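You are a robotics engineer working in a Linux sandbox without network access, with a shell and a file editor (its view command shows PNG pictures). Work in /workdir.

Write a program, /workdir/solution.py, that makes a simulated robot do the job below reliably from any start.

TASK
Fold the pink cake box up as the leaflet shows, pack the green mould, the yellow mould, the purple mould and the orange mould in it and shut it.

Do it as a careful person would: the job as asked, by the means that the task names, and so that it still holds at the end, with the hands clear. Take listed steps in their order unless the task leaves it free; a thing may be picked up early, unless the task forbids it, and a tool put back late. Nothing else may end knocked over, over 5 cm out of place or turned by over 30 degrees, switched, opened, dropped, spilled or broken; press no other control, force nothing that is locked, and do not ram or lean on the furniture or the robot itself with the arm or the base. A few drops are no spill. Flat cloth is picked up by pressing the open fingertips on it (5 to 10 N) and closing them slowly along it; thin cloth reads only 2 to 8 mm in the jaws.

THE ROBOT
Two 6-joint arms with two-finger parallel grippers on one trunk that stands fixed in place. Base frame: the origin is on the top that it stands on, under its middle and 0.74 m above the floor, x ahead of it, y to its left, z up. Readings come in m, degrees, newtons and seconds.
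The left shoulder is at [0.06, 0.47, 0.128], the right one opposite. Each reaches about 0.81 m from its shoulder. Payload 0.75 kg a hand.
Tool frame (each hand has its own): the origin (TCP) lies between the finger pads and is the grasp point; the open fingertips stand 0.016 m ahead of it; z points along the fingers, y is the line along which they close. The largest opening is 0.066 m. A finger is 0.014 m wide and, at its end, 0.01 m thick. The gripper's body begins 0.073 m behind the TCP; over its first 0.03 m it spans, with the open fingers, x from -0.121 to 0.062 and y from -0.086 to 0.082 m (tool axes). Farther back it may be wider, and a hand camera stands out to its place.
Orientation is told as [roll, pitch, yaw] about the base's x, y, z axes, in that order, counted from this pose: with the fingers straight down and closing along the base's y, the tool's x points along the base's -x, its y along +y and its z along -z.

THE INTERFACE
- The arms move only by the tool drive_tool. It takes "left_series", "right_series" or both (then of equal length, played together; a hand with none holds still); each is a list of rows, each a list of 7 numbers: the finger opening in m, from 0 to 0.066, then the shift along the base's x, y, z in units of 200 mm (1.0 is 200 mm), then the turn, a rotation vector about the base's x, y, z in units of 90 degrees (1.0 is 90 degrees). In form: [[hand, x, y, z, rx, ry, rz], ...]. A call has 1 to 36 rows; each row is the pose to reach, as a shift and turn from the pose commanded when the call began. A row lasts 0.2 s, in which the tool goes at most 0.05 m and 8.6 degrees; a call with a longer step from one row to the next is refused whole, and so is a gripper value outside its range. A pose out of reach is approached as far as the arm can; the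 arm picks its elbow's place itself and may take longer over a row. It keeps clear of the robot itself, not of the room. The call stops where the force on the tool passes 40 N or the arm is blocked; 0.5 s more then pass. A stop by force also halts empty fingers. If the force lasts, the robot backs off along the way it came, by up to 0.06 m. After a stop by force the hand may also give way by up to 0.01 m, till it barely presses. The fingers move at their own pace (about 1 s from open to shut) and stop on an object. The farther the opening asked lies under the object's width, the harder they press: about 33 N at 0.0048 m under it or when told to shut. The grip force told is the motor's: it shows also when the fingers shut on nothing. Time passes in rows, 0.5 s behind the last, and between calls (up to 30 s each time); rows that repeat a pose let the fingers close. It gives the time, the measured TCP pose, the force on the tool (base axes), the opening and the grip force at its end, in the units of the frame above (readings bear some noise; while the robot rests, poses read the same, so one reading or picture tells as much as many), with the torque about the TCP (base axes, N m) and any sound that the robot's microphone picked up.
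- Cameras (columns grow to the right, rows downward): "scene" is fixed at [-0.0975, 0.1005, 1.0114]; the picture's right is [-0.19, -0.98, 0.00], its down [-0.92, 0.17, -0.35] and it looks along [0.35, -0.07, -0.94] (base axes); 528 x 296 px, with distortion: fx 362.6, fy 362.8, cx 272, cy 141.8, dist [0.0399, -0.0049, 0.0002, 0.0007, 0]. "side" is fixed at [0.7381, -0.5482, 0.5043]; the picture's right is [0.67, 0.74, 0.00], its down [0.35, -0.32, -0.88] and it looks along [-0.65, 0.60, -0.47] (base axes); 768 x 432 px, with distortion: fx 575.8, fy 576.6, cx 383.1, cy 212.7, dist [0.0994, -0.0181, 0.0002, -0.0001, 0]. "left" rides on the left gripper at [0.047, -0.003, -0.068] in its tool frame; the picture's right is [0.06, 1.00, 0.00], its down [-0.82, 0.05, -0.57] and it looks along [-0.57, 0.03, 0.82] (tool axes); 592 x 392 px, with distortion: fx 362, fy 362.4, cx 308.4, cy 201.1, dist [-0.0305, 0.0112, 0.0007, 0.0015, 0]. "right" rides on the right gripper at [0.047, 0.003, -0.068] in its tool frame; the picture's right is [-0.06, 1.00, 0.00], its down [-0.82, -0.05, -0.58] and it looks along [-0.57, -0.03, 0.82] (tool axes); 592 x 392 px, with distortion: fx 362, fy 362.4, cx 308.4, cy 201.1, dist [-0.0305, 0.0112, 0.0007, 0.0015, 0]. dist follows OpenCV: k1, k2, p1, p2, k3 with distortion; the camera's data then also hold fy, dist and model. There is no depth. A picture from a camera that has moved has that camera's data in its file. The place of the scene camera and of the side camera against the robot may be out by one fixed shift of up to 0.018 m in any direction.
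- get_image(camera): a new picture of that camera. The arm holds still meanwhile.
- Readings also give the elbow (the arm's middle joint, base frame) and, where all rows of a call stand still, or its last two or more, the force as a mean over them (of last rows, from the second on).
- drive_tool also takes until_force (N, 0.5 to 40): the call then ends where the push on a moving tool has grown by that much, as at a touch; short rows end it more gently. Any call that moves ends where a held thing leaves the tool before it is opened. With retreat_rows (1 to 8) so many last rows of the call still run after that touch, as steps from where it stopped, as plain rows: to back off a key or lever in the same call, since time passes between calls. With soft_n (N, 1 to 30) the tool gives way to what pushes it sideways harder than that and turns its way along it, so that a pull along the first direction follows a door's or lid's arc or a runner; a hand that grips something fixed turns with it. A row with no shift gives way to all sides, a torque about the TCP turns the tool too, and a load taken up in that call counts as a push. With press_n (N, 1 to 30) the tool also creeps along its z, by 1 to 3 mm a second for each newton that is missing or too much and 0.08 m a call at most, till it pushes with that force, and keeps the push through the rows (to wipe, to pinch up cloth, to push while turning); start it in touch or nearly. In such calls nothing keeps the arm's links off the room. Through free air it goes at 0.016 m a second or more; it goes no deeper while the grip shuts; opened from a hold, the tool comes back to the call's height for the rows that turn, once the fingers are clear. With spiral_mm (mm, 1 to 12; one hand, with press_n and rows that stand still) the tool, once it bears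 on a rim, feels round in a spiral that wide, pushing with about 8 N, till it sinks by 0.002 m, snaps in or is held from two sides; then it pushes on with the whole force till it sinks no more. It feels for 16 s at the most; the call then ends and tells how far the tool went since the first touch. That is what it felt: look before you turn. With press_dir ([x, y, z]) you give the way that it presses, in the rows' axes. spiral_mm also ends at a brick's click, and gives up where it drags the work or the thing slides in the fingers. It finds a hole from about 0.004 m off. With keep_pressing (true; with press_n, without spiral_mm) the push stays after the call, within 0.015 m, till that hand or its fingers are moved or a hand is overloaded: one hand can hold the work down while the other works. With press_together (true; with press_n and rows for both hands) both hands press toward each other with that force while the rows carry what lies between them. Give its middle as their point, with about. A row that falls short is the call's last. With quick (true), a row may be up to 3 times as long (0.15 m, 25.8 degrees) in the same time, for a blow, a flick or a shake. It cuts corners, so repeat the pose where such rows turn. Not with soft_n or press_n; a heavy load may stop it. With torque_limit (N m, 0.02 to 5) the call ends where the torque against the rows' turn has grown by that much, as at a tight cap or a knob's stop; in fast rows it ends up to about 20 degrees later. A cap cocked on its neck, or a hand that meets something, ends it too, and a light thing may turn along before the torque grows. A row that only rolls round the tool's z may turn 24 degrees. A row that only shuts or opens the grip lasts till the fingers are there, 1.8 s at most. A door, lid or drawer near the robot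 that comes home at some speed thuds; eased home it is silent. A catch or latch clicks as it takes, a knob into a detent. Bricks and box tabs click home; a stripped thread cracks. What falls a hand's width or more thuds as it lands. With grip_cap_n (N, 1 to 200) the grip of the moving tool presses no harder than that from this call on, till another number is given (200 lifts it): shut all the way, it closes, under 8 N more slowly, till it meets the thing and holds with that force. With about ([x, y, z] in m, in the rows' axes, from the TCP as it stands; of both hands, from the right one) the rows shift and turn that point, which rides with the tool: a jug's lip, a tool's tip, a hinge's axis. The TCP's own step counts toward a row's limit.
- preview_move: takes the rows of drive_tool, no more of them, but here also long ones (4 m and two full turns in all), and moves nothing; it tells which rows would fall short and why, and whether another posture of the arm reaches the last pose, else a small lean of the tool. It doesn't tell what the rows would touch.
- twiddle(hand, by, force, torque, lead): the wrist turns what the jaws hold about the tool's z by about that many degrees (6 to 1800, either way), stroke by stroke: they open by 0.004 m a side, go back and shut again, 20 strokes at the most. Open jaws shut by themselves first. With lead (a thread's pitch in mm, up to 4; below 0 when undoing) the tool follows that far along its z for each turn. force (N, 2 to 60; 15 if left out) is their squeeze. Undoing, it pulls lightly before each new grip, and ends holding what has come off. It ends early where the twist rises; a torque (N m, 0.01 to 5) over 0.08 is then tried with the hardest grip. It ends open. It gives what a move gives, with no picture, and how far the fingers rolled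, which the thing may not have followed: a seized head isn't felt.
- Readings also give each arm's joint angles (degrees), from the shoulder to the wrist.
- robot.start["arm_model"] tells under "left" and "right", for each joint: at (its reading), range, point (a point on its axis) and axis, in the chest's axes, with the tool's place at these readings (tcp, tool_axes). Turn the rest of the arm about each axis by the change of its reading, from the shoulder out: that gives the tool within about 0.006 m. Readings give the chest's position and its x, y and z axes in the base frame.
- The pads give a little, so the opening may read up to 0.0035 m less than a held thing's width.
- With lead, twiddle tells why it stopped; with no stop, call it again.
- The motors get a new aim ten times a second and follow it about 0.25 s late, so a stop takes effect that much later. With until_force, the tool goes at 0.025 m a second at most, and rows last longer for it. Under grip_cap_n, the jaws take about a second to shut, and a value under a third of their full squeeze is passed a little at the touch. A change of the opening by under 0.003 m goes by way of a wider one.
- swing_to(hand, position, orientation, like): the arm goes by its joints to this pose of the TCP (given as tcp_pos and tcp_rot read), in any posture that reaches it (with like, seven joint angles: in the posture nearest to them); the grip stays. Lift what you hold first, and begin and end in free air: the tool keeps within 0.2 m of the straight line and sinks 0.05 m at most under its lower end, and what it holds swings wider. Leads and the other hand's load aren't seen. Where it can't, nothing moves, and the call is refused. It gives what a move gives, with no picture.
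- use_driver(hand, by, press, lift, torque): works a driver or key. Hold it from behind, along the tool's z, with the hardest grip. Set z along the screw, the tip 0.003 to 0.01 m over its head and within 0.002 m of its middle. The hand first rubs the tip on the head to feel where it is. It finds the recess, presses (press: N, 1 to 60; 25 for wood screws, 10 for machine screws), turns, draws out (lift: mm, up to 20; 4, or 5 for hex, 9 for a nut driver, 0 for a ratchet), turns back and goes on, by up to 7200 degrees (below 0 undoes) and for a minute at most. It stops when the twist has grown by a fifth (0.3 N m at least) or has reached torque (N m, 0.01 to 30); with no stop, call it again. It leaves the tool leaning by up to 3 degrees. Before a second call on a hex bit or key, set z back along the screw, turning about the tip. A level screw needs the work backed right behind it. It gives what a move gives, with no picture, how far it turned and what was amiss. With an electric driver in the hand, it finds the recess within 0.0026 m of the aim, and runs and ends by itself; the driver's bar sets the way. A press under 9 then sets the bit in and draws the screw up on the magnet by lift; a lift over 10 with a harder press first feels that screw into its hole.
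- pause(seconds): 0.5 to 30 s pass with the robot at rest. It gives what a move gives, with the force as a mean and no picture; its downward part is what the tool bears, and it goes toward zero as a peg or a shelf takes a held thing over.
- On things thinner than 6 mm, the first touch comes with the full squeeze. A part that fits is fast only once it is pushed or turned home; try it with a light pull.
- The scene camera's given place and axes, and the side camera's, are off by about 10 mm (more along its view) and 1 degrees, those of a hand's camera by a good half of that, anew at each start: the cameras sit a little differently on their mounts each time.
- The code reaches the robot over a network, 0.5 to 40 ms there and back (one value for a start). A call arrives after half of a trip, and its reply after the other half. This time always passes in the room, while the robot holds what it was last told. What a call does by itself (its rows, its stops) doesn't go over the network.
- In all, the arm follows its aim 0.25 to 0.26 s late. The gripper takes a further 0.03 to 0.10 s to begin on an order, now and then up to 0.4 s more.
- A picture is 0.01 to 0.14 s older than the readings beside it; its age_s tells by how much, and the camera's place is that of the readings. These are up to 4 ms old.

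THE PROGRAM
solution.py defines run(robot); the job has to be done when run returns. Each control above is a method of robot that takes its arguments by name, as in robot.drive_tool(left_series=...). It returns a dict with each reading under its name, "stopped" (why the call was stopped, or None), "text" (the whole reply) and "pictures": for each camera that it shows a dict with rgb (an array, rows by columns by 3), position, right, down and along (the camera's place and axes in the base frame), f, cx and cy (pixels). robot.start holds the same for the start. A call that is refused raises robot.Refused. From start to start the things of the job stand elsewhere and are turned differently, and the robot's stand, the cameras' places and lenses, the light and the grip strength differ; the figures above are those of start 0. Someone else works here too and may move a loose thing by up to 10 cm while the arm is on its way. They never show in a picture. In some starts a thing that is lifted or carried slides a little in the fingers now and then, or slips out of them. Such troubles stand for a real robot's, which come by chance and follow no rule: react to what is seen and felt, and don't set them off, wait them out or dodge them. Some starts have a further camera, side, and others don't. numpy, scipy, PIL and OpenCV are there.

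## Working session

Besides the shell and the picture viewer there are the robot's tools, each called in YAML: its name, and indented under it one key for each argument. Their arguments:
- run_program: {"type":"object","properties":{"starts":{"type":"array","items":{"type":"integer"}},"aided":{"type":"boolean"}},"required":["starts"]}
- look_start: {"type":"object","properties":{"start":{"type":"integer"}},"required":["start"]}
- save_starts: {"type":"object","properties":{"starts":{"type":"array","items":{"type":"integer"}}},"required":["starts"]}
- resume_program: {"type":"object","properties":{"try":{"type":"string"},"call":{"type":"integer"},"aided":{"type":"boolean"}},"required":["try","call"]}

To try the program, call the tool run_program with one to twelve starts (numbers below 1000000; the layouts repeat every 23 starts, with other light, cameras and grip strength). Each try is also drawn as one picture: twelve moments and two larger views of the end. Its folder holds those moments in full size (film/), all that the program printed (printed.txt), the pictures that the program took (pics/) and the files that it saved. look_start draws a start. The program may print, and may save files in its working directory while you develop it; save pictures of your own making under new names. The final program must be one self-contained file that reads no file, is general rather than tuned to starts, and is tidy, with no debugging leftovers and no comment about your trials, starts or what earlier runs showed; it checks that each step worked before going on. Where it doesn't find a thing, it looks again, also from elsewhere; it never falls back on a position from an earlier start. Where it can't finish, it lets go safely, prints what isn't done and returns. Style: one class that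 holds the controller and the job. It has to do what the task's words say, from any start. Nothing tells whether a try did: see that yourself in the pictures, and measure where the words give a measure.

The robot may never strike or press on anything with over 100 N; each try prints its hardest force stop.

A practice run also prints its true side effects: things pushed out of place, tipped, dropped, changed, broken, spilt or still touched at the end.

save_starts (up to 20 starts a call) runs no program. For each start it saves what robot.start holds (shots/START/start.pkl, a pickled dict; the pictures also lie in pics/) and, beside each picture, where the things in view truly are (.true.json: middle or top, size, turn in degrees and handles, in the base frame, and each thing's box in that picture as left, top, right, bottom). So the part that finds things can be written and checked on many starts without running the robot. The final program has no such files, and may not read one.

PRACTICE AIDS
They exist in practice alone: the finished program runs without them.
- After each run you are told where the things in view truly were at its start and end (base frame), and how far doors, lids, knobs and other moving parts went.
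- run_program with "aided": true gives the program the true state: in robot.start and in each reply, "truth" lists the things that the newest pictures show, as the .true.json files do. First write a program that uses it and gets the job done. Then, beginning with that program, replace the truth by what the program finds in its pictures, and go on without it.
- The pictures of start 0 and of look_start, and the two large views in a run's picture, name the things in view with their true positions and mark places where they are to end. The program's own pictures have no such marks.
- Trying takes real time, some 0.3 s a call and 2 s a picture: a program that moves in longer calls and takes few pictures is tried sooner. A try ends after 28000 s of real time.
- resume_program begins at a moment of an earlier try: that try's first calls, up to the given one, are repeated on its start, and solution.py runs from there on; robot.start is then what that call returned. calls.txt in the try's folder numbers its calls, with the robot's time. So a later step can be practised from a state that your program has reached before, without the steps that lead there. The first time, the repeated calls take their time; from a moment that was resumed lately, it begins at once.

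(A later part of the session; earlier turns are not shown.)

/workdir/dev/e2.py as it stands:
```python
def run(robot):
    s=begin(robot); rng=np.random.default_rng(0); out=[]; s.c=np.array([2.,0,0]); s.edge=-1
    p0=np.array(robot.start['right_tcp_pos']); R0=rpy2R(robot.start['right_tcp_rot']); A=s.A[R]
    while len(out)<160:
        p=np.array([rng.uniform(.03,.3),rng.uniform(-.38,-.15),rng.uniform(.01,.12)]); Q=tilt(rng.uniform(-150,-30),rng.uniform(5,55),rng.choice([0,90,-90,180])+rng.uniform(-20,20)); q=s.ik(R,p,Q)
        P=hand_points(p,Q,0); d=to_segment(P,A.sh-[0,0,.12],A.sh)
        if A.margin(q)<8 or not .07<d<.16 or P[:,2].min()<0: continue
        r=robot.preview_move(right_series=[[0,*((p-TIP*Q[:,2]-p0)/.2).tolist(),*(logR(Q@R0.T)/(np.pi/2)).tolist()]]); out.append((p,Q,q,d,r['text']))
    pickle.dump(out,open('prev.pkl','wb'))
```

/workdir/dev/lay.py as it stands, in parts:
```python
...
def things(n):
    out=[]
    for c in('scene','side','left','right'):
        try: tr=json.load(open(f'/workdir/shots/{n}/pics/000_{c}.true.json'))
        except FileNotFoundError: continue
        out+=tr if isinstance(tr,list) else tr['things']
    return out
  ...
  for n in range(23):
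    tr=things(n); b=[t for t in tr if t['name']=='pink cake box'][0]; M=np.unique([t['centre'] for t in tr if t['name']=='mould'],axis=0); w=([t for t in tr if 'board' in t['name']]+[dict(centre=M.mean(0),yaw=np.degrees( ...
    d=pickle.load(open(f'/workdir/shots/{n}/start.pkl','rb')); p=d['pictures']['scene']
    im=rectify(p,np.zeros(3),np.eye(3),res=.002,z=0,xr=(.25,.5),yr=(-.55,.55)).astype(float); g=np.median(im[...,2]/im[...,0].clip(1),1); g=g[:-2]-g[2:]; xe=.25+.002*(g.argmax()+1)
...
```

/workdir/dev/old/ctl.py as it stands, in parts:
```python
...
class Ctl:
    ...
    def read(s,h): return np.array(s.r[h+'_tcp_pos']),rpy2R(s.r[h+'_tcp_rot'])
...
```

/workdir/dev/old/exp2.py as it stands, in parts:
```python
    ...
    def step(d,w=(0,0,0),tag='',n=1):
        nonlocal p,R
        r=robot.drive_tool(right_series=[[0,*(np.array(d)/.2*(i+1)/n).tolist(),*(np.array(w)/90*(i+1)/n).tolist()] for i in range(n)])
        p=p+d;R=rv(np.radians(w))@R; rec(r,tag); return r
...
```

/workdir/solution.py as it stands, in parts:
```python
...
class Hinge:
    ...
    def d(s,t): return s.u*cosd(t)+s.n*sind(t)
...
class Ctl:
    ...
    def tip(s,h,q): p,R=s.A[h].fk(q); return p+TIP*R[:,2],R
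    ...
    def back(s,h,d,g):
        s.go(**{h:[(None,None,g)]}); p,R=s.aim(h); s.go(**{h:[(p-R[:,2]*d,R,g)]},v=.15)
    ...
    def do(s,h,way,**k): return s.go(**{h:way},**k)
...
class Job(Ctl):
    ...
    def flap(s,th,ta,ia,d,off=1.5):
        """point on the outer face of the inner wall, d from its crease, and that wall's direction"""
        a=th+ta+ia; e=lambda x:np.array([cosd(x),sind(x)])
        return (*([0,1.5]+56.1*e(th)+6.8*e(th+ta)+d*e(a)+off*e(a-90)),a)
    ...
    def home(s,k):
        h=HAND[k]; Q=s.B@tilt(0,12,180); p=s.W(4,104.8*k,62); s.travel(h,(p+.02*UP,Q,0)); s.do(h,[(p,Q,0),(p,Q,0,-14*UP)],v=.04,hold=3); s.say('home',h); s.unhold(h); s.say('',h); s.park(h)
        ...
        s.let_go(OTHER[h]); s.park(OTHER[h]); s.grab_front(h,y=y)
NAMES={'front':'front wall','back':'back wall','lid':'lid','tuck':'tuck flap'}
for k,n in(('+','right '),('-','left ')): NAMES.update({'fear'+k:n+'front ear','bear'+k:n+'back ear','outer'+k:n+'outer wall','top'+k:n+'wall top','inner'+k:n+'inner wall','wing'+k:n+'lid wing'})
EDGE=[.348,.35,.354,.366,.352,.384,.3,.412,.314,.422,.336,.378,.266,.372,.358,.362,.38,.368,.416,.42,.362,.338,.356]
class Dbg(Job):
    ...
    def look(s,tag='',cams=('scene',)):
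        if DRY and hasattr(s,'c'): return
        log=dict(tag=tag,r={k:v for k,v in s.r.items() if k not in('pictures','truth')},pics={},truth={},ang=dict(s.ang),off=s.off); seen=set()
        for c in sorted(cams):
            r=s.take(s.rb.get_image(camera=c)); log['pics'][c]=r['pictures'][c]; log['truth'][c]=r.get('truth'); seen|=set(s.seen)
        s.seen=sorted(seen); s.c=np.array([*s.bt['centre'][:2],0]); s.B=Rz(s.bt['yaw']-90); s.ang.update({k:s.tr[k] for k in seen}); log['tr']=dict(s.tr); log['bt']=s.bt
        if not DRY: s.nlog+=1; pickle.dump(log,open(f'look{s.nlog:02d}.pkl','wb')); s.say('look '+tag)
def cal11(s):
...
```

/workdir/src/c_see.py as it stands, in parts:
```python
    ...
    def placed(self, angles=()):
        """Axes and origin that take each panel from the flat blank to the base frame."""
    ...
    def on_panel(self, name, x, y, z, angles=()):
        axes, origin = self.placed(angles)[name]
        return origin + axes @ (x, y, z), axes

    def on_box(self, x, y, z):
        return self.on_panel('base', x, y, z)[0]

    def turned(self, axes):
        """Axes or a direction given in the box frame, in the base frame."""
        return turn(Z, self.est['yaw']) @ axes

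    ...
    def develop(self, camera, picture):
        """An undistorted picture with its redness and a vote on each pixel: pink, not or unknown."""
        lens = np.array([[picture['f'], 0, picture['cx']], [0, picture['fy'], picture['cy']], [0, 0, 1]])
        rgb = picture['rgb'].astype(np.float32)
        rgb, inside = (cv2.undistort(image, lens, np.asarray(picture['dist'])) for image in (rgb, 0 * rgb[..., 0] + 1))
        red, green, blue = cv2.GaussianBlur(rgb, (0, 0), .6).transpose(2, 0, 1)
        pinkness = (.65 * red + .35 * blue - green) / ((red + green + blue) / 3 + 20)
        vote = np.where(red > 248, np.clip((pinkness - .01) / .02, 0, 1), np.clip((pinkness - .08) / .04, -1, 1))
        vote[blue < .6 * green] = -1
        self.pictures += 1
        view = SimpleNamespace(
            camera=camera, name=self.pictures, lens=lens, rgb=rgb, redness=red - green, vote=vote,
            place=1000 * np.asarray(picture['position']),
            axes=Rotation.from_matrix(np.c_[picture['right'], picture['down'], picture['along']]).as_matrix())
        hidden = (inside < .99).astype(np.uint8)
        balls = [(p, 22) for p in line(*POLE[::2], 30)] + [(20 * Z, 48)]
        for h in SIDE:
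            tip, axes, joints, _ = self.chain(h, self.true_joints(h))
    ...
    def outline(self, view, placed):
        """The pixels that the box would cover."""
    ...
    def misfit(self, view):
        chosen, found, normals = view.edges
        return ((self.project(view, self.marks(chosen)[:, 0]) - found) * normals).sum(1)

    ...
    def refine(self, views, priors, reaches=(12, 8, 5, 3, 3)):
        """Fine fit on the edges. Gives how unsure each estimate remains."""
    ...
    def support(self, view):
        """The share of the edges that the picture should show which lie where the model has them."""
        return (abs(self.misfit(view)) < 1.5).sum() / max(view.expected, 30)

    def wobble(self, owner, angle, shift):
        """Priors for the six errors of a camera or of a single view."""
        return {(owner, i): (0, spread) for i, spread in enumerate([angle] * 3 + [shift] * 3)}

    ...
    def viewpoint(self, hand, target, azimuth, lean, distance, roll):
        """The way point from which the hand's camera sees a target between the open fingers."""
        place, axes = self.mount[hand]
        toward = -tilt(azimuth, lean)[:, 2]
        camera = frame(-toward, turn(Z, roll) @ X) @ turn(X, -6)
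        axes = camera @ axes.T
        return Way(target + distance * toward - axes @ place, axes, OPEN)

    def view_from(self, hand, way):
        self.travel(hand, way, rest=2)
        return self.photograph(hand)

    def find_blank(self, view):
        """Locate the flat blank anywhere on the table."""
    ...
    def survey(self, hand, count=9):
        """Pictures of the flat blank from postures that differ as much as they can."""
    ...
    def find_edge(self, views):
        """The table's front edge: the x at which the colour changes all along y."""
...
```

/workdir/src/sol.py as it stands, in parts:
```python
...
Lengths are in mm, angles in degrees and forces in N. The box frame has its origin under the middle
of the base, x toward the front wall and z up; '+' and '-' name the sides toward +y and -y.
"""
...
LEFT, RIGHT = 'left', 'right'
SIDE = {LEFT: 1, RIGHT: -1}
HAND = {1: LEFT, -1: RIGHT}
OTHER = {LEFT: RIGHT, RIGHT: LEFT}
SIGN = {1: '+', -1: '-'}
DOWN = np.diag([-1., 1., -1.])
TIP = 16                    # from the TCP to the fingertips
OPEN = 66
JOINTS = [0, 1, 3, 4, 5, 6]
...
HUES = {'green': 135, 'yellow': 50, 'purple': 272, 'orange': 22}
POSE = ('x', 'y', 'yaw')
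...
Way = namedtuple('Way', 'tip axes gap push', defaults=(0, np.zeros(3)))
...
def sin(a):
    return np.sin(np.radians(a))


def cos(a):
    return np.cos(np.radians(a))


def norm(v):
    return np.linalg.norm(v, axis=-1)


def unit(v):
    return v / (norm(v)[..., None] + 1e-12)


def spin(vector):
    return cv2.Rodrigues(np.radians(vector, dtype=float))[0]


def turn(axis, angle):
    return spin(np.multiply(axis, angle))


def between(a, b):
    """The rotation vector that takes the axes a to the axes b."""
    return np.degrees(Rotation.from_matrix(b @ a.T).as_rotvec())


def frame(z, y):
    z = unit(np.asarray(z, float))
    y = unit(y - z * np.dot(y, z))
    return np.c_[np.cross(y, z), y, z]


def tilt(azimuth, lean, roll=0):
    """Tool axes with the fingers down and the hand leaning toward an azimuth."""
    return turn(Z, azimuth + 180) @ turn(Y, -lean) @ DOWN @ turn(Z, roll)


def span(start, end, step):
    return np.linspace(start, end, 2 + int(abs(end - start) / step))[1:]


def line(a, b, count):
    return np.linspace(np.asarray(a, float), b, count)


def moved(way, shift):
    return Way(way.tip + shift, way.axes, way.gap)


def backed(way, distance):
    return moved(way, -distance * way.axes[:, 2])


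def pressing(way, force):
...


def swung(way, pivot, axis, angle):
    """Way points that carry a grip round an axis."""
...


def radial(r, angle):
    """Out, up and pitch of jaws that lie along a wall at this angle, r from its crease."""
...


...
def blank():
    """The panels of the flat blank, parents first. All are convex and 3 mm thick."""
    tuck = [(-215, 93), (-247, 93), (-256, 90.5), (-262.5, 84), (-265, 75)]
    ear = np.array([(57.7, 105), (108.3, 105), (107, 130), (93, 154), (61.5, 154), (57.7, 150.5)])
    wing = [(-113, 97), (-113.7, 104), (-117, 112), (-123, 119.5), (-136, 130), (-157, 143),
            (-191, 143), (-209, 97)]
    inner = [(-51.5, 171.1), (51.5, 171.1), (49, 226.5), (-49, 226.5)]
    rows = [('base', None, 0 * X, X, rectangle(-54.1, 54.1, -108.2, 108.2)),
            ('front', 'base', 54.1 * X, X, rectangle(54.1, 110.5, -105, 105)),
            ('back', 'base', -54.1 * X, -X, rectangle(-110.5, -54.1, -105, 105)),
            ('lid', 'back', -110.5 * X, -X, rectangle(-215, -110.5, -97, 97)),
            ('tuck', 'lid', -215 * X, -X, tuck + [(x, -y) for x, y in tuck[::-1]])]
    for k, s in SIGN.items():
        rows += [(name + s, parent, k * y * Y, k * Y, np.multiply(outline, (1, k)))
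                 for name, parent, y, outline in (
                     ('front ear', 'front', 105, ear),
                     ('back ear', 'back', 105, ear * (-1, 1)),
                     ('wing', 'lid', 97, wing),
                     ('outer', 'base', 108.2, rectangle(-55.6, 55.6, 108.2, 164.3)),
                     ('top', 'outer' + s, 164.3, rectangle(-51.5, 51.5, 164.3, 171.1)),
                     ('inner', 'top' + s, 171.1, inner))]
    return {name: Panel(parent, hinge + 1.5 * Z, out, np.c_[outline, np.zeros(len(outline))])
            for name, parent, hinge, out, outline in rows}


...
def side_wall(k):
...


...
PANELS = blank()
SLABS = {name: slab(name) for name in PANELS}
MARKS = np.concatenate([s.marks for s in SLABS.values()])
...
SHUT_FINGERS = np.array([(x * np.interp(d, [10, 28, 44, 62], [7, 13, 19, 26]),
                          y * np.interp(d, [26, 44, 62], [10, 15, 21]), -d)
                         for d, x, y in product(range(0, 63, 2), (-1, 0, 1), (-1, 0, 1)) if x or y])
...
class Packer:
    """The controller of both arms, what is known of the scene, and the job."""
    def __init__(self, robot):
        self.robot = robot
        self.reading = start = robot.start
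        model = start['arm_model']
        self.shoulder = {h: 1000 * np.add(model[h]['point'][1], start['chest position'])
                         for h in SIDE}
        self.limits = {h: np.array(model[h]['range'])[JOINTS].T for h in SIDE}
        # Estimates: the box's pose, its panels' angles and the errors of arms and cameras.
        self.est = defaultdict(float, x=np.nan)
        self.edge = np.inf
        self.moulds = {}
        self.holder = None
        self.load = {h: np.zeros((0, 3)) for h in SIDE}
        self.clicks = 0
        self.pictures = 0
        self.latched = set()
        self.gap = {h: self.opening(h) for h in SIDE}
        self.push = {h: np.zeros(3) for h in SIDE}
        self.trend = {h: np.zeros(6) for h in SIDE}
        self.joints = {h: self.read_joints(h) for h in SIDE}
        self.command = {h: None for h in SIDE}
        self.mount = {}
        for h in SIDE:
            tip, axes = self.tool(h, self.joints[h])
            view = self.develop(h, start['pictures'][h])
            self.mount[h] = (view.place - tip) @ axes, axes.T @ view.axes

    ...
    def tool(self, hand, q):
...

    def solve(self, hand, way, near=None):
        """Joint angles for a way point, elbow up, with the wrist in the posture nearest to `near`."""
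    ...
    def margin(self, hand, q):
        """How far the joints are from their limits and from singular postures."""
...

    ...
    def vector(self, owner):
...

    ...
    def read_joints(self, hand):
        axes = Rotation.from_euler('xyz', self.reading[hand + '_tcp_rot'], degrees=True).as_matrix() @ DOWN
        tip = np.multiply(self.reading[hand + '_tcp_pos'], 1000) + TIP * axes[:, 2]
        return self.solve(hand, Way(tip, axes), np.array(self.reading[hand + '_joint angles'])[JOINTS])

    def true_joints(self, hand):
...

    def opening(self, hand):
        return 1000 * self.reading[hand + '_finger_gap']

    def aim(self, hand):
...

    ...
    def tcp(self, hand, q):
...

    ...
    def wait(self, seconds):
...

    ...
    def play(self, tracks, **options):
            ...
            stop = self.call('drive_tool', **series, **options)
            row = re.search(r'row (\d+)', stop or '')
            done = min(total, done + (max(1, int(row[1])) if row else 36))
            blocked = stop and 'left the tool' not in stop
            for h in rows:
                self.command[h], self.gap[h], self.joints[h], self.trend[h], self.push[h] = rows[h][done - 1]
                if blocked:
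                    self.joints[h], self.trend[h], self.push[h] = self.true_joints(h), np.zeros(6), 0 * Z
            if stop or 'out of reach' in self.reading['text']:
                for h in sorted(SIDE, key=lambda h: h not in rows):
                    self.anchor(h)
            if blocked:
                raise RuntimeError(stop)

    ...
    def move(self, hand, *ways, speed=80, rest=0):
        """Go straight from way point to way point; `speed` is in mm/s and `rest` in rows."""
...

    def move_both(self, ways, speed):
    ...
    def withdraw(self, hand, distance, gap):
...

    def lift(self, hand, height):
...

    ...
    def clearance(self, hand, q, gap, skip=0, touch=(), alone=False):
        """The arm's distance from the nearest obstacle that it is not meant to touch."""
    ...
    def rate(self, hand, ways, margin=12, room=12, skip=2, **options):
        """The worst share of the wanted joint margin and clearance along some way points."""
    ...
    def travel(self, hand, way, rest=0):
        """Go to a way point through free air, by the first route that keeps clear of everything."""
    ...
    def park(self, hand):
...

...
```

View /workdir/tmp/v.png

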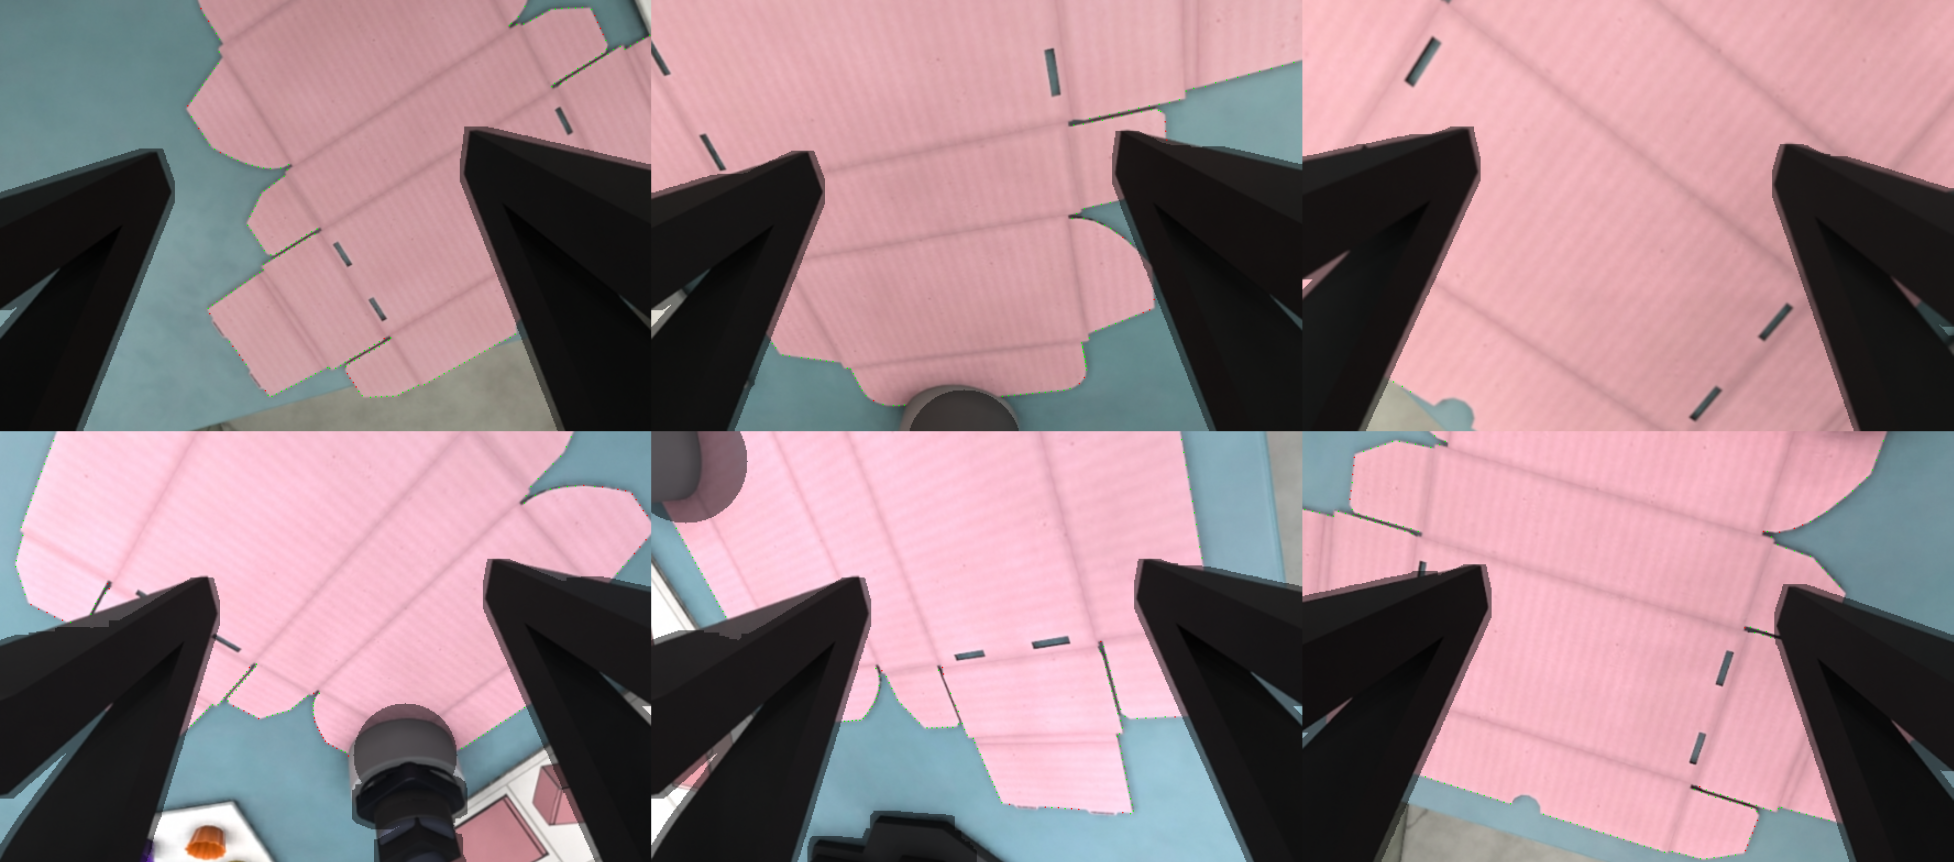

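```bash
cd /workdir/src; cat > d_job.py <<'E'
    def get_bearings(self):
        """Find the blank, the moulds and the table's edge, and calibrate arms and cameras on the blank."""
        for hand in (RIGHT, LEFT):
            self.park(hand)
        for _ in range(3):
            scene = self.photograph('scene')
            if not self.find_blank(scene):
                self.est['x'] = np.nan
                if not any(self.find_blank(self.view_from(h, self.viewpoint(h, 200 * X, 60 * SIDE[h], 20, 420, 0)))
                           for h in SIDE):
                    continue
            self.edge = self.find_edge([scene])
            self.note_moulds(scene)
            views = self.survey(RIGHT) + self.survey(LEFT)
            later = self.photograph('scene')
            if abs(later.vote - scene.vote)[self.outline(scene, self.placed())].mean() < .06 \
                    and self.calibrate(later, views):
                self.edge = self.find_edge([later] + views)
                self.note_moulds(later)
                self.seen = dict(self.est)
                return
        raise RuntimeError('the blank was not found')

    def measure(self, views):
        """Fit pose and angles, starting from the best mix of what was last seen and what is expected."""
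        expected = {name: self.est[name] for name in FOLDS}
        pose, mixes = dict(x=12, y=12, yaw=4), []
        self.search(views, pose, 2)
        for share in np.linspace(0, 1, 9):
            self.est.update({name: a + share * (self.seen.get(name, 0) - a) for name, a in expected.items()})
            mixes.append((self.overlap(views) - 6 * share, {name: self.est[name] for name in FOLDS}))
        self.est.update(max(mixes, key=lambda mix: mix[0])[1])
        self.search(views, pose | {name: 8 for name in FOLDS}, 3)
        priors = self.priors(pose | {name: 3 for name in FOLDS})
        for view in views:
            priors |= self.wobble(view.name, *((.2, .7) if view.camera in SIDE else (.04, .7)))
        self.doubt = self.refine(views, priors)
        return sum((abs(self.misfit(v)) < 1.5).sum() for v in views) / max(60, sum(v.expected for v in views))

    def look(self, *hands, lean=42):
        """Measure the box again, with the scene camera and these hands' cameras or the free one."""
        hands = hands or [OTHER[self.holder]]
        expected = dict(self.est)
        for azimuths in ((50, 70, 30, 90), (90, 20, 70, 110), (20, 50, 0)):
            views = []
            for hand in hands:
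                k, middle = SIDE[hand], self.on_box(-15, 0, 25 + 45 * sin(self.est['back']))

                def plan(azimuth, distance, roll):
                    return [self.viewpoint(hand, middle, k * azimuth, lean, distance, k * (azimuth + roll))]

                choices = product(azimuths, (340, 400), (180, 135, 225, 90, 270))
                views.append(self.view_from(hand, *self.choose(hand, plan, choices, margin=15, room=50)))
            views.append(self.photograph('scene'))
            for shift in ((0, 0), *product((-70, 0, 70), repeat=2)):
                self.est.update(expected)
                self.est.update(x=expected['x'] + shift[0], y=expected['y'] + shift[1])
                self.search(views, dict(x=30, y=30, yaw=10), 2)
                if self.overlap(views) > 0 and self.measure(views) > .6:
                    self.seen = dict(self.est)
                    self.visible = {colour for view in views[::-1] for colour in self.note_moulds(view)}
                    return
            self.est.update(expected)
        raise RuntimeError('the box was not recognised')

    # ---- Holding the box

    def across(self, x, y, heading, side=1):
        """A maker of way points in the upright plane through (x, y) of the box, across a crease.

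        It takes the distance out and up, the pitch of the line along which the jaws close, and the
        opening. With `face` -1 or 1 the place is that of the inner or outer finger's pad.
        """
        origin, out = self.on_box(x, y, 0), self.turned(turn(Z, heading) @ X)

        def way(r, z, pitch, gap=0, face=0, lean=0, press=0):
            pitched = turn(np.cross(out, Z), pitch)
            return Way(origin + r * out + z * Z - pitched @ out * face * gap / 2,
                       pitched @ turn(out, lean) @ frame(-Z, side * out), gap, -press * Z)

        return way

    def fingertip(self, x, y, z, azimuth, lean, roll=0):
        """Shut fingers that touch the point (x, y, z) of the box from above."""
        rise = (7 * abs(cos(roll)) + 10 * abs(sin(roll))) * sin(lean)
        return [Way(self.on_box(x, y, z + rise), self.turned(tilt(azimuth, lean, roll)))]

    def press_down(self, hand, choices, force, height=14, **options):
        way, = self.choose(hand, self.fingertip, choices, **options)
        self.travel(hand, moved(way, height * Z))
        self.move(hand, way, pressing(way, force), speed=40)

    def tangent(self, name, x, y, axes, angles):
        """Shut fingers that touch the outer face of a panel at its point (x, y)."""
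        point, panel = self.on_panel(name, x, y, 0, angles)
        local = SHUT_FINGERS @ axes.T @ panel + (x, y, 0)
        within = (local @ SLABS[name].normals[2:].T - SLABS[name].offsets[2:]).max(1) < 1
        return Way(point - panel[:, 2] * local[within, 2].max(), axes)

    def check_grip(self, hand, thickness, what):
        if self.opening(hand) < thickness:
            raise RuntimeError(f'{what} is not in the {hand} hand')

    def pinch_wall(self, hand, ways, force):
        above, astride = ways[:2]
        self.travel(hand, above)
        self.move(hand, astride)
        self.move(hand, astride._replace(gap=0))
        self.move(hand, pressing(astride._replace(gap=0), force), rest=1)
        self.check_grip(hand, 1, 'the wall')
        self.holder = hand

    def grab_front(self, hand, y, force=8, sides=(-1, 1), then=lambda way: []):
        k = SIDE[hand]

        def plan(side, more):
            at = partial(self.across(54.1, k * (y + more / 2), 0, side * k), lean=-k * (20 + more))
            return [at(*radial(75, 89), 30), at(*radial(38, 89), 30), *then(at(*radial(38, 89)))]

        self.pinch_wall(hand, self.choose(hand, plan, product(sides, (0, 10, 18)),
                                          touch=side_wall(1)[1:] + side_wall(-1)[1:]), force)
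        self.est['front'] = 89

    def grab_side(self, hand):
        k = SIDE[hand]

        def plan(side, lean, x):
            way = self.across(x, 104.8 * k, 90 * k, side * k)(*radial(42, 90), 34, lean=lean * k)
            return [backed(way, 36), way]

        touch = side_wall(k) + ['front ear' + SIGN[k], 'back ear' + SIGN[k]]
        choices = (1, 25, 12), (1, 32, 14), (1, 25, 20), (-1, 32, 14)
        self.pinch_wall(hand, self.choose(hand, plan, choices, touch=touch), 10)

    def let_go(self):
        if self.holder:
            hand, self.holder = self.holder, None
            self.lift(hand, 0)
            self.withdraw(hand, 45, 30)
            self.park(hand)

    def slide(self, y, yaw=0):
        """Slide the held box along the table, as far from the trunk as reach and edge allow."""
        place = np.array([min(270, self.edge - 62 - 60 * sin(abs(yaw))), y, 0])
        way, start, angle = self.aim(self.holder), self.on_box(0, 0, 0), yaw - self.est['yaw']
        if norm(place - start) < 15 and abs(angle) < 5:
            return False
        turns = [(start + u * (place - start), turn(Z, u * angle)) for u in np.linspace(0, 1, 5)]
        ways = [Way(centre + t @ (way.tip - start), t @ way.axes, 0, -2 * Z) for centre, t in turns]
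        self.move(self.holder, *ways, ways[-1]._replace(push=way.push))
        self.check_grip(self.holder, 1, 'the wall')
        self.est.update(zip(POSE, (*place[:2], yaw)))
        return True

    def steady(self, hand, grip, y, yaw=0):
        """Have a hand hold the box at y: by the front wall, `grip` from its middle, or by the side."""
        fresh = (self.holder, self.grip) != (hand, grip) or self.opening(hand) < 1
        if fresh:
            self.let_go()
            if grip == 'side':
                self.grab_side(hand)
            else:
                self.grab_front(hand, grip)
            self.grip = grip
        if self.slide(y, yaw) or fresh:
            self.look()

    # ---- Front and back wall

    def drag(self, place, yaw, force=6):
        """Press a fingertip of each hand on the flat blank and slide it."""
        start, first, ways = self.on_box(0, 0, 0), self.est['yaw'], {}

        def plan(k, point, lean):
            return [Way(start + u * (place - start) + turn(Z, a) @ (point[0], k * point[1], 3 + 10 * sin(lean)),
                        turn(Z, a / 2) @ tilt(90 * k, lean, 90 * k))
                    for u, a in line((0, first), (1, yaw), 7)]

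        for hand in (RIGHT, LEFT):
            choices = product([SIDE[hand]], ((-15, 130), (25, 115), (-30, 95)), (15, 5, 25))
            ways[hand] = self.choose(hand, plan, choices, alone=True)
            self.travel(hand, moved(ways[hand][0], 15 * Z))
        self.move_both({h: [w[0], pressing(w[0], force)] for h, w in ways.items()}, 40)
        self.move_both({h: [b._replace(push=force * (.3 * unit(b.tip - a.tip) - Z)) for a, b in zip(w, w[1:])]
                        + [w[-1], moved(w[-1], 20 * Z)] for h, w in ways.items()}, 50)
        self.est.update(zip(POSE, (*place[:2], yaw)))

    def to_edge(self):
        """Lay the blank so that its front wall overhangs the table and its lid is clear of the trunk."""
        yaw = np.interp(self.edge, (260, 360), (20, 0))
        place = np.array([self.edge - 12 - (turn(Z, yaw) @ (54.1, -25, 0))[0], -130, 0])
        for _ in range(4):
            miss = self.on_box(0, 0, 0) - place
            if abs(miss[0]) < 10 and abs(miss[1]) < 16 and abs(self.est['yaw'] - yaw) < 6:
                return
            self.drag(place, yaw)
            self.look(LEFT, RIGHT)
        raise RuntimeError('the blank does not slide to the edge')

    @staticmethod
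    def scoop(at, length, angle, gap, depth, lean):
        """The outer finger under the free end of a flap that stands at this angle."""
        finger = max(angle, 42)
        return at(length * cos(angle) + 1.5 * sin(angle) - depth * cos(finger),
                  1.5 + length * sin(angle) - 1.5 * cos(angle) - depth * sin(finger), finger - 90, gap, 1, lean)

    def fold_front(self):
        """Scoop the overhanging front wall up, pinch it and overbend it so that it rests upright."""
        self.to_edge()
        at = self.across(54.1, -25, 0, -1)

        def plan(lean, pinch):
            sweep = (0, 66), (16, 60), (32, 50), (42, 34), (pinch - 6, 20), (pinch, 12)
            return [at(r, z, pitch, OPEN, 1, lean) for r, z, pitch in ((74, 14, -30), (66, -22, -35), (44, -22, -48))] \
                + [self.scoop(at, 56.5, a, gap, 20, lean * min(1, (pinch - a) / 30)) for a, gap in sweep] \
                + [at(*radial(40, pinch))] + [at(*radial(40, a), press=3) for a in span(pinch, 149, 10)]

        ways = self.choose(RIGHT, plan, ((0, 54), (15, 60), (25, 66), (35, 70)), slice(10), touch=PANELS, alone=True)
        self.park(LEFT)
        self.travel(RIGHT, ways[0])
        self.press_down(LEFT, [(38, 45, 3, 110, lean) for lean in (30, 38, 45)], 16)
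        self.move(RIGHT, *ways[1:9], speed=55)
        self.move(RIGHT, ways[9], rest=2)
        self.est['front'] = 60
        self.check_grip(RIGHT, 1, 'the front wall')
        self.lift(LEFT, 15)
        self.park(LEFT)
        self.move(RIGHT, *ways[10:])
        self.wait(12)
        self.move(RIGHT, *[at(*radial(40, a), press=2) for a in span(149, 90, 10)])
        self.withdraw(RIGHT, 40, 30)
        self.est.update({'front': 88, 'front ear+': -12, 'front ear-': -12})
        self.look(LEFT, RIGHT)

    def fold_back(self, top=150):
        """Tip the blank to get a finger under the lid's end, then lay the lid over the base and back."""
        at = self.across(-54.1, -20, 180)

        def plan(first, last):
            def pinch(angle):
                lag = angle - 30 * max(0, angle - 110) / (top - 110)
                return at(161 * cos(angle) + 22 * cos(lag), 1.5 + 161 * sin(angle) + 22 * sin(lag), lag - 90, lean=last)

            sweep = (18, 66), (26, 56), (35, 40), (42, 26), (50, 14)
            return [at(r, 26, -48, OPEN, 1, first) for r in (219, 183)] \
                + [self.scoop(at, 211, a, gap, 28, np.interp(a, (18, 50), (first, last))) for a, gap in sweep] \
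                + [pinch(a) for a in (50, 65, 80, 95, 110, 120, 130, 138, 145, top)]

        def tipped(way):
            return swung(way, self.on_box(0, 229, 0), self.turned(X), -24)

        ways = self.choose(RIGHT, plan, product((-20, -32, -10), (-20, -30, -40)), touch=PANELS, alone=True)
        self.travel(RIGHT, ways[0])
        self.grab_front(LEFT, 50, 2, (1,), tipped)
        level = self.aim(LEFT)
        self.move(LEFT, *tipped(level))
        self.check_grip(LEFT, 1, 'the front wall')
        self.move(RIGHT, ways[1], speed=60)
        self.move(LEFT, tipped(level)[0], level)
        self.withdraw(LEFT, 40, 30)
        self.holder = None
        self.press_down(LEFT, [(10, 150, 3, 90, lean) for lean in (35, 28)], 15, 30)
        self.move(RIGHT, *ways[2:7])
        self.move(RIGHT, ways[7], rest=2)
        self.est['back'] = 50
        self.check_grip(RIGHT, 1, 'the lid')
        self.move(RIGHT, *ways[8:], speed=120)
        self.est.update(back=138, lid=15, tuck=-32)
        self.lift(LEFT, 15)
        self.press_down(LEFT, [(-6, 60, 22, 90, lean) for lean in (20, 30, 12)], 12, 40, touch=('lid', 'back', 'wing+'))
        self.wait(12)
        self.lift(LEFT, 40)
        self.park(LEFT)
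        self.move(RIGHT, *ways[-2:9:-1], speed=150)
        self.withdraw(RIGHT, 45, 30)
        self.est.update({'back': 91, 'lid': 0, 'tuck': -12, 'back ear+': -27, 'back ear-': -27})
        self.look(LEFT, RIGHT)

    def straighten_back(self, k, angle=88.5):
        """Push the back wall upright, with a finger behind the lid's wing."""
        hand, wing = HAND[k], 'wing' + SIGN[k]

        def plan(lean):
            axes = self.turned(tilt(90 * k, lean))
            ways = [self.tangent(wing, -184, k * 122, axes, {'back': a})
                    for a in (min(self.est['back'], angle) - 7, angle, angle - 6)]
            return [backed(ways[0], 40), *ways, backed(ways[-1], 40)]

        ways = self.choose(hand, plan, ((20,), (28,), (35,)), touch=(wing, 'lid', 'tuck'))
        self.travel(hand, ways[0])
        self.move(hand, *ways[1:3], speed=50, rest=2)
        self.move(hand, *ways[3:])
        self.est['back'] = angle
        self.look()

    # ---- Ears and side walls

    def fold_ear(self, wall, k):
        """Sweep an ear inward with the shut fingers and hold it overbent."""
        hand, name, front = HAND[k], f'{wall} ear{SIGN[k]}', wall == 'front'
        self.steady(OTHER[hand], 72, -85, 0 if k > 0 else np.interp(self.edge, (260, 340), (15, 5)))
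        first = self.est[name] - 14
        inward, outward = [first, *span(first, 160, 13)], span(160, 66, 24)

        def plan(azimuths, leans, radii):
            ways = []
            for angle in (*inward, *outward):
                azimuth, lean, r = (np.interp(angle, (-40, 0, 50, 100, 150), np.resize(v, 5))
                                    for v in (azimuths, leans, radii))
                axes = self.turned(tilt(k * azimuth, lean, 180 - k * azimuth))
                ways.append(self.tangent(name, 83 if front else -83, k * (105 + r), axes, {name: angle}))
            return [moved(ways[0], self.turned((0 if front else -8, 0, 45))), *ways, backed(ways[-1], 45)]

        choices = [(0, 12, 34), (40, 16, 34), (55, 24, 34)] if front else [
            ((a, min(a - 12, 78), 50, 28, 5), (lean, max(lean - 3, 42), 42, 36, 34), (42, 42, 40, 36, 35))
            for a, lean in ((84, 49), (88, 46), (90, 53), (78, 52), (98, 42), (108, 38))]
        ways = self.choose(hand, plan, choices, touch=[name], room=9, skip=3)
        self.travel(hand, ways[0])
        self.move(hand, *ways[1:len(inward) + 1], speed=70)
        self.wait(3)
        self.move(hand, *ways[len(inward) + 1:], speed=100)
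        self.est[name] = 85
        self.look()

    @staticmethod
    def on_flap(outer, top, inner, distance):
        """Out and up of a point on the inner wall's outer face, for these angles of the three creases."""
        headings = outer, outer + top, outer + top + inner, outer + top + inner - 90
        lengths = 56.1, 6.8, distance, 1.5
        return np.dot(lengths, cos(headings)), 1.5 + np.dot(lengths, sin(headings))

    def raise_side(self, k):
        """Tip the box so that a finger gets under a side flap, and bend the flap up."""
        hand, names = HAND[k], side_wall(k)
        holder = OTHER[hand]
        self.steady(holder, *((72, -85) if k > 0 else (50, 0)))

        def plan(x, lean):
            at = partial(self.across(x, 108.2 * k, 90 * k, k), lean=lean * k)

            def under(outer, top):
                r, z = self.on_flap(outer, top, top, 28)
                pitch = np.clip(outer + 2 * top - 100, -46, -10)
                return at(r + 10 * cos(pitch), z + 10 * sin(pitch), pitch)

            return [at(135, 44, -48), at(86, 44, -48), *[under(a, .35 * a) for a in span(22, 90, 10)],
                    under(90, 45), at(20, 85, -10), at(65, 90, -10), at(70, 125, -10)]

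        ways = self.choose(hand, plan, ((8, 12), (8, 20), (15, 12)), touch=names)
        self.travel(hand, ways[0])
        held = self.aim(holder)
        rest, angle = (110, 15) if self.est['outer' + SIGN[-k]] > 25 else (229, 12)
        up = [moved(held, 0), *swung(held, self.on_box(0, -k * rest, 0), self.turned(X), k * angle)]
        self.move(holder, *up)
        self.check_grip(holder, 1, 'the front wall')
        self.move(hand, ways[1])
        self.move(holder, *up[-2::-1], held._replace(push=1.5 * held.push))
        self.move(hand, *ways[2:-3], speed=60)
        self.move(hand, *ways[-3:], speed=120)
        self.move(holder, held)
        self.est.update(zip(names, (45, 31, 3)))
        self.look()

    def roll_side(self, k):
        """Stand the outer wall up, roll the inner wall over the ears and press its tabs home."""
        hand, names = HAND[k], side_wall(k)
        self.steady(OTHER[hand], 50, 0)
        for _ in range(2):
            if self.est['back'] < 85:
                self.straighten_back(k)

        def plan(x, lean):
            at = partial(self.across(x, 108.2 * k, 90 * k, k), face=-1, lean=lean * k)

            def behind(outer, top):
                r, z = self.on_flap(outer, top, top, 28)
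                return at(r + 10, z, 0, 64)

            def inside(heading, pitch, spare, top=100, press=0):
                r, z = self.on_flap(90, top, heading - 90 - top, 47)
                return at(r, z, pitch, min(64, (1.5 + spare - r) * cos(pitch) + (58 - z) * sin(pitch)), press=press)

            return [at(92, 122, 0, 64), at(92, 72, 0, 64), *[behind(a, .35 * a) for a in (70, 80, 90)],
                    behind(90, 40), at(-35, 70, 0, 64), at(-52, 66, 0, 64),
                    inside(190, 0, 14, press=1), inside(205, 0, 8, press=2), inside(220, 3, 3, press=2),
                    inside(235, 6, 0, press=2), inside(245, 10, 0, 85), inside(255, 11, 0, 72), inside(270, 11, 0, 70)]

        ways = self.choose(hand, plan, ((4, 12), (6, 16), (8, 20)), touch=names, margin=10, room=8, skip=3)
        self.clicks = 0
        self.travel(hand, ways[0])
        self.move(hand, *ways[1:8], speed=60)
        self.move(hand, *ways[8:12], speed=30)
        self.wait(8)
        self.move(hand, *ways[12:14], speed=30)
        self.move(hand, ways[14]._replace(gap=0), rest=3)
        eased = Way(self.tool(hand, self.true_joints(hand))[0], ways[14].axes, self.opening(hand) - 3, -3 * Z)
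        self.move(hand, eased, rest=1)
        for more in (0, 3.1, 6.2):
            self.move(hand, *[eased._replace(gap=eased.gap + more + x) for x in span(0, 3.1, .4)])
        self.move(hand, Way(eased.tip, eased.axes, 40))
        self.move(hand, backed(self.aim(hand), 60))
        self.est.update(zip(names, (90, 80, 100)))
        self.look()
        if self.side_stands(k):
            self.press_down(hand, [(4, 104.8 * k, 60.5, k * a, 12, 180 - k * a) for a in (0, 45, 90)], 14, 20, touch=names)
            self.wait(.6)
            self.lift(hand, 30)
            self.look()
            if self.clicks and self.side_stands(k):
                self.latched.add(k)

    def side_stands(self, k):
        return self.est['outer' + SIGN[k]] > 80 and sum(self.est[name] for name in side_wall(k)) > 250

    # ---- Moulds

    def locate(self, colour):
        """Fix a mould's place from two close views; without it, search from higher up."""
        for distance in (190, 300, 400):
            self.note_moulds(self.photograph('scene'))
            guess = self.moulds.get(colour, np.array([170, 220, 0])) + 19 * Z
            sights = []
            for azimuths in ((-90, -60, -120, -30), (30, 0, 60)):
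                def plan(azimuth, roll):
                    return [self.viewpoint(LEFT, guess, azimuth, 22, distance, roll)]

                choices = product(azimuths, (180, 135, 225, 90, 270))
                view = self.view_from(LEFT, *self.choose(LEFT, plan, choices, margin=15, room=35))
                sights.append(self.sight(view, colour))
                self.note_moulds(view)
            if all(sights):
                planes = [(np.eye(3) - np.outer(ray, ray), eye) for eye, ray in sights]
                point = np.linalg.solve(sum(p for p, _ in planes), sum(p @ eye for p, eye in planes))
                if max(norm(p @ (point - eye)) for p, eye in planes) < 4 and 8 < point[2] < 45:
                    self.moulds[colour] = np.r_[point[:2], np.clip(point[2] - 19.5, 0, 12)]
                    return self.moulds[colour]
        raise RuntimeError(f'the {colour} mould was not found')

    def is_packed(self, colour):
        x, y, _ = (self.moulds.get(colour, 999 * X) - self.on_box(0, 0, 0)) @ self.turned(np.eye(3))
        return abs(x) < 45 and abs(y) < 95

    def pack(self, colour):
        """Pinch a mould by its rim and stand it in its place in the row."""
        if not self.packing:
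            self.steady(RIGHT, 50, 20)
            self.let_go()
            self.look(LEFT, lean=25)
            self.packing = True
        foot, goal = self.locate(colour), self.on_box(-14, 44 * list(HUES).index(colour) - 66, 3.5)

        def rim(centre, azimuth, sway):
            heading = turn(Z, azimuth)
            return Way(centre + heading @ (17.5, 0, 7 + 6 * sin(sway)), heading @ turn(X, -sway) @ tilt(0, 21, 90))

        def put(sway):
            way = rim(goal, self.est['yaw'], sway)
            return [moved(way, self.turned(shift)) for shift in ((20, 0, 80), (8, 0, 36), (3, 0, 15), (0, 0, 0))]

        sway = max((0, 10, 20, 28), key=lambda s: min(1, self.rate(LEFT, put(s), 14, 1, touch=('base', *HUES))))

        def get(azimuth):
            way = rim(foot, azimuth, sway)._replace(gap=20)
            return [moved(way, turn(Z, azimuth) @ (8, 0, 45)), way]

        above, astride = self.choose(LEFT, get, product((0, -30, 30, -60, 60, -90, 90)), touch=[colour], skip=3)
        down = put(sway)
        self.travel(LEFT, above)
        self.move(LEFT, astride, speed=60)
        self.move(LEFT, astride._replace(gap=0))
        self.check_grip(LEFT, 1.5, f'the {colour} mould')
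        del self.moulds[colour]
        ring = [foot + (22 * cos(a), 22 * sin(a), z) for a in range(0, 360, 45) for z in (0, 21)]
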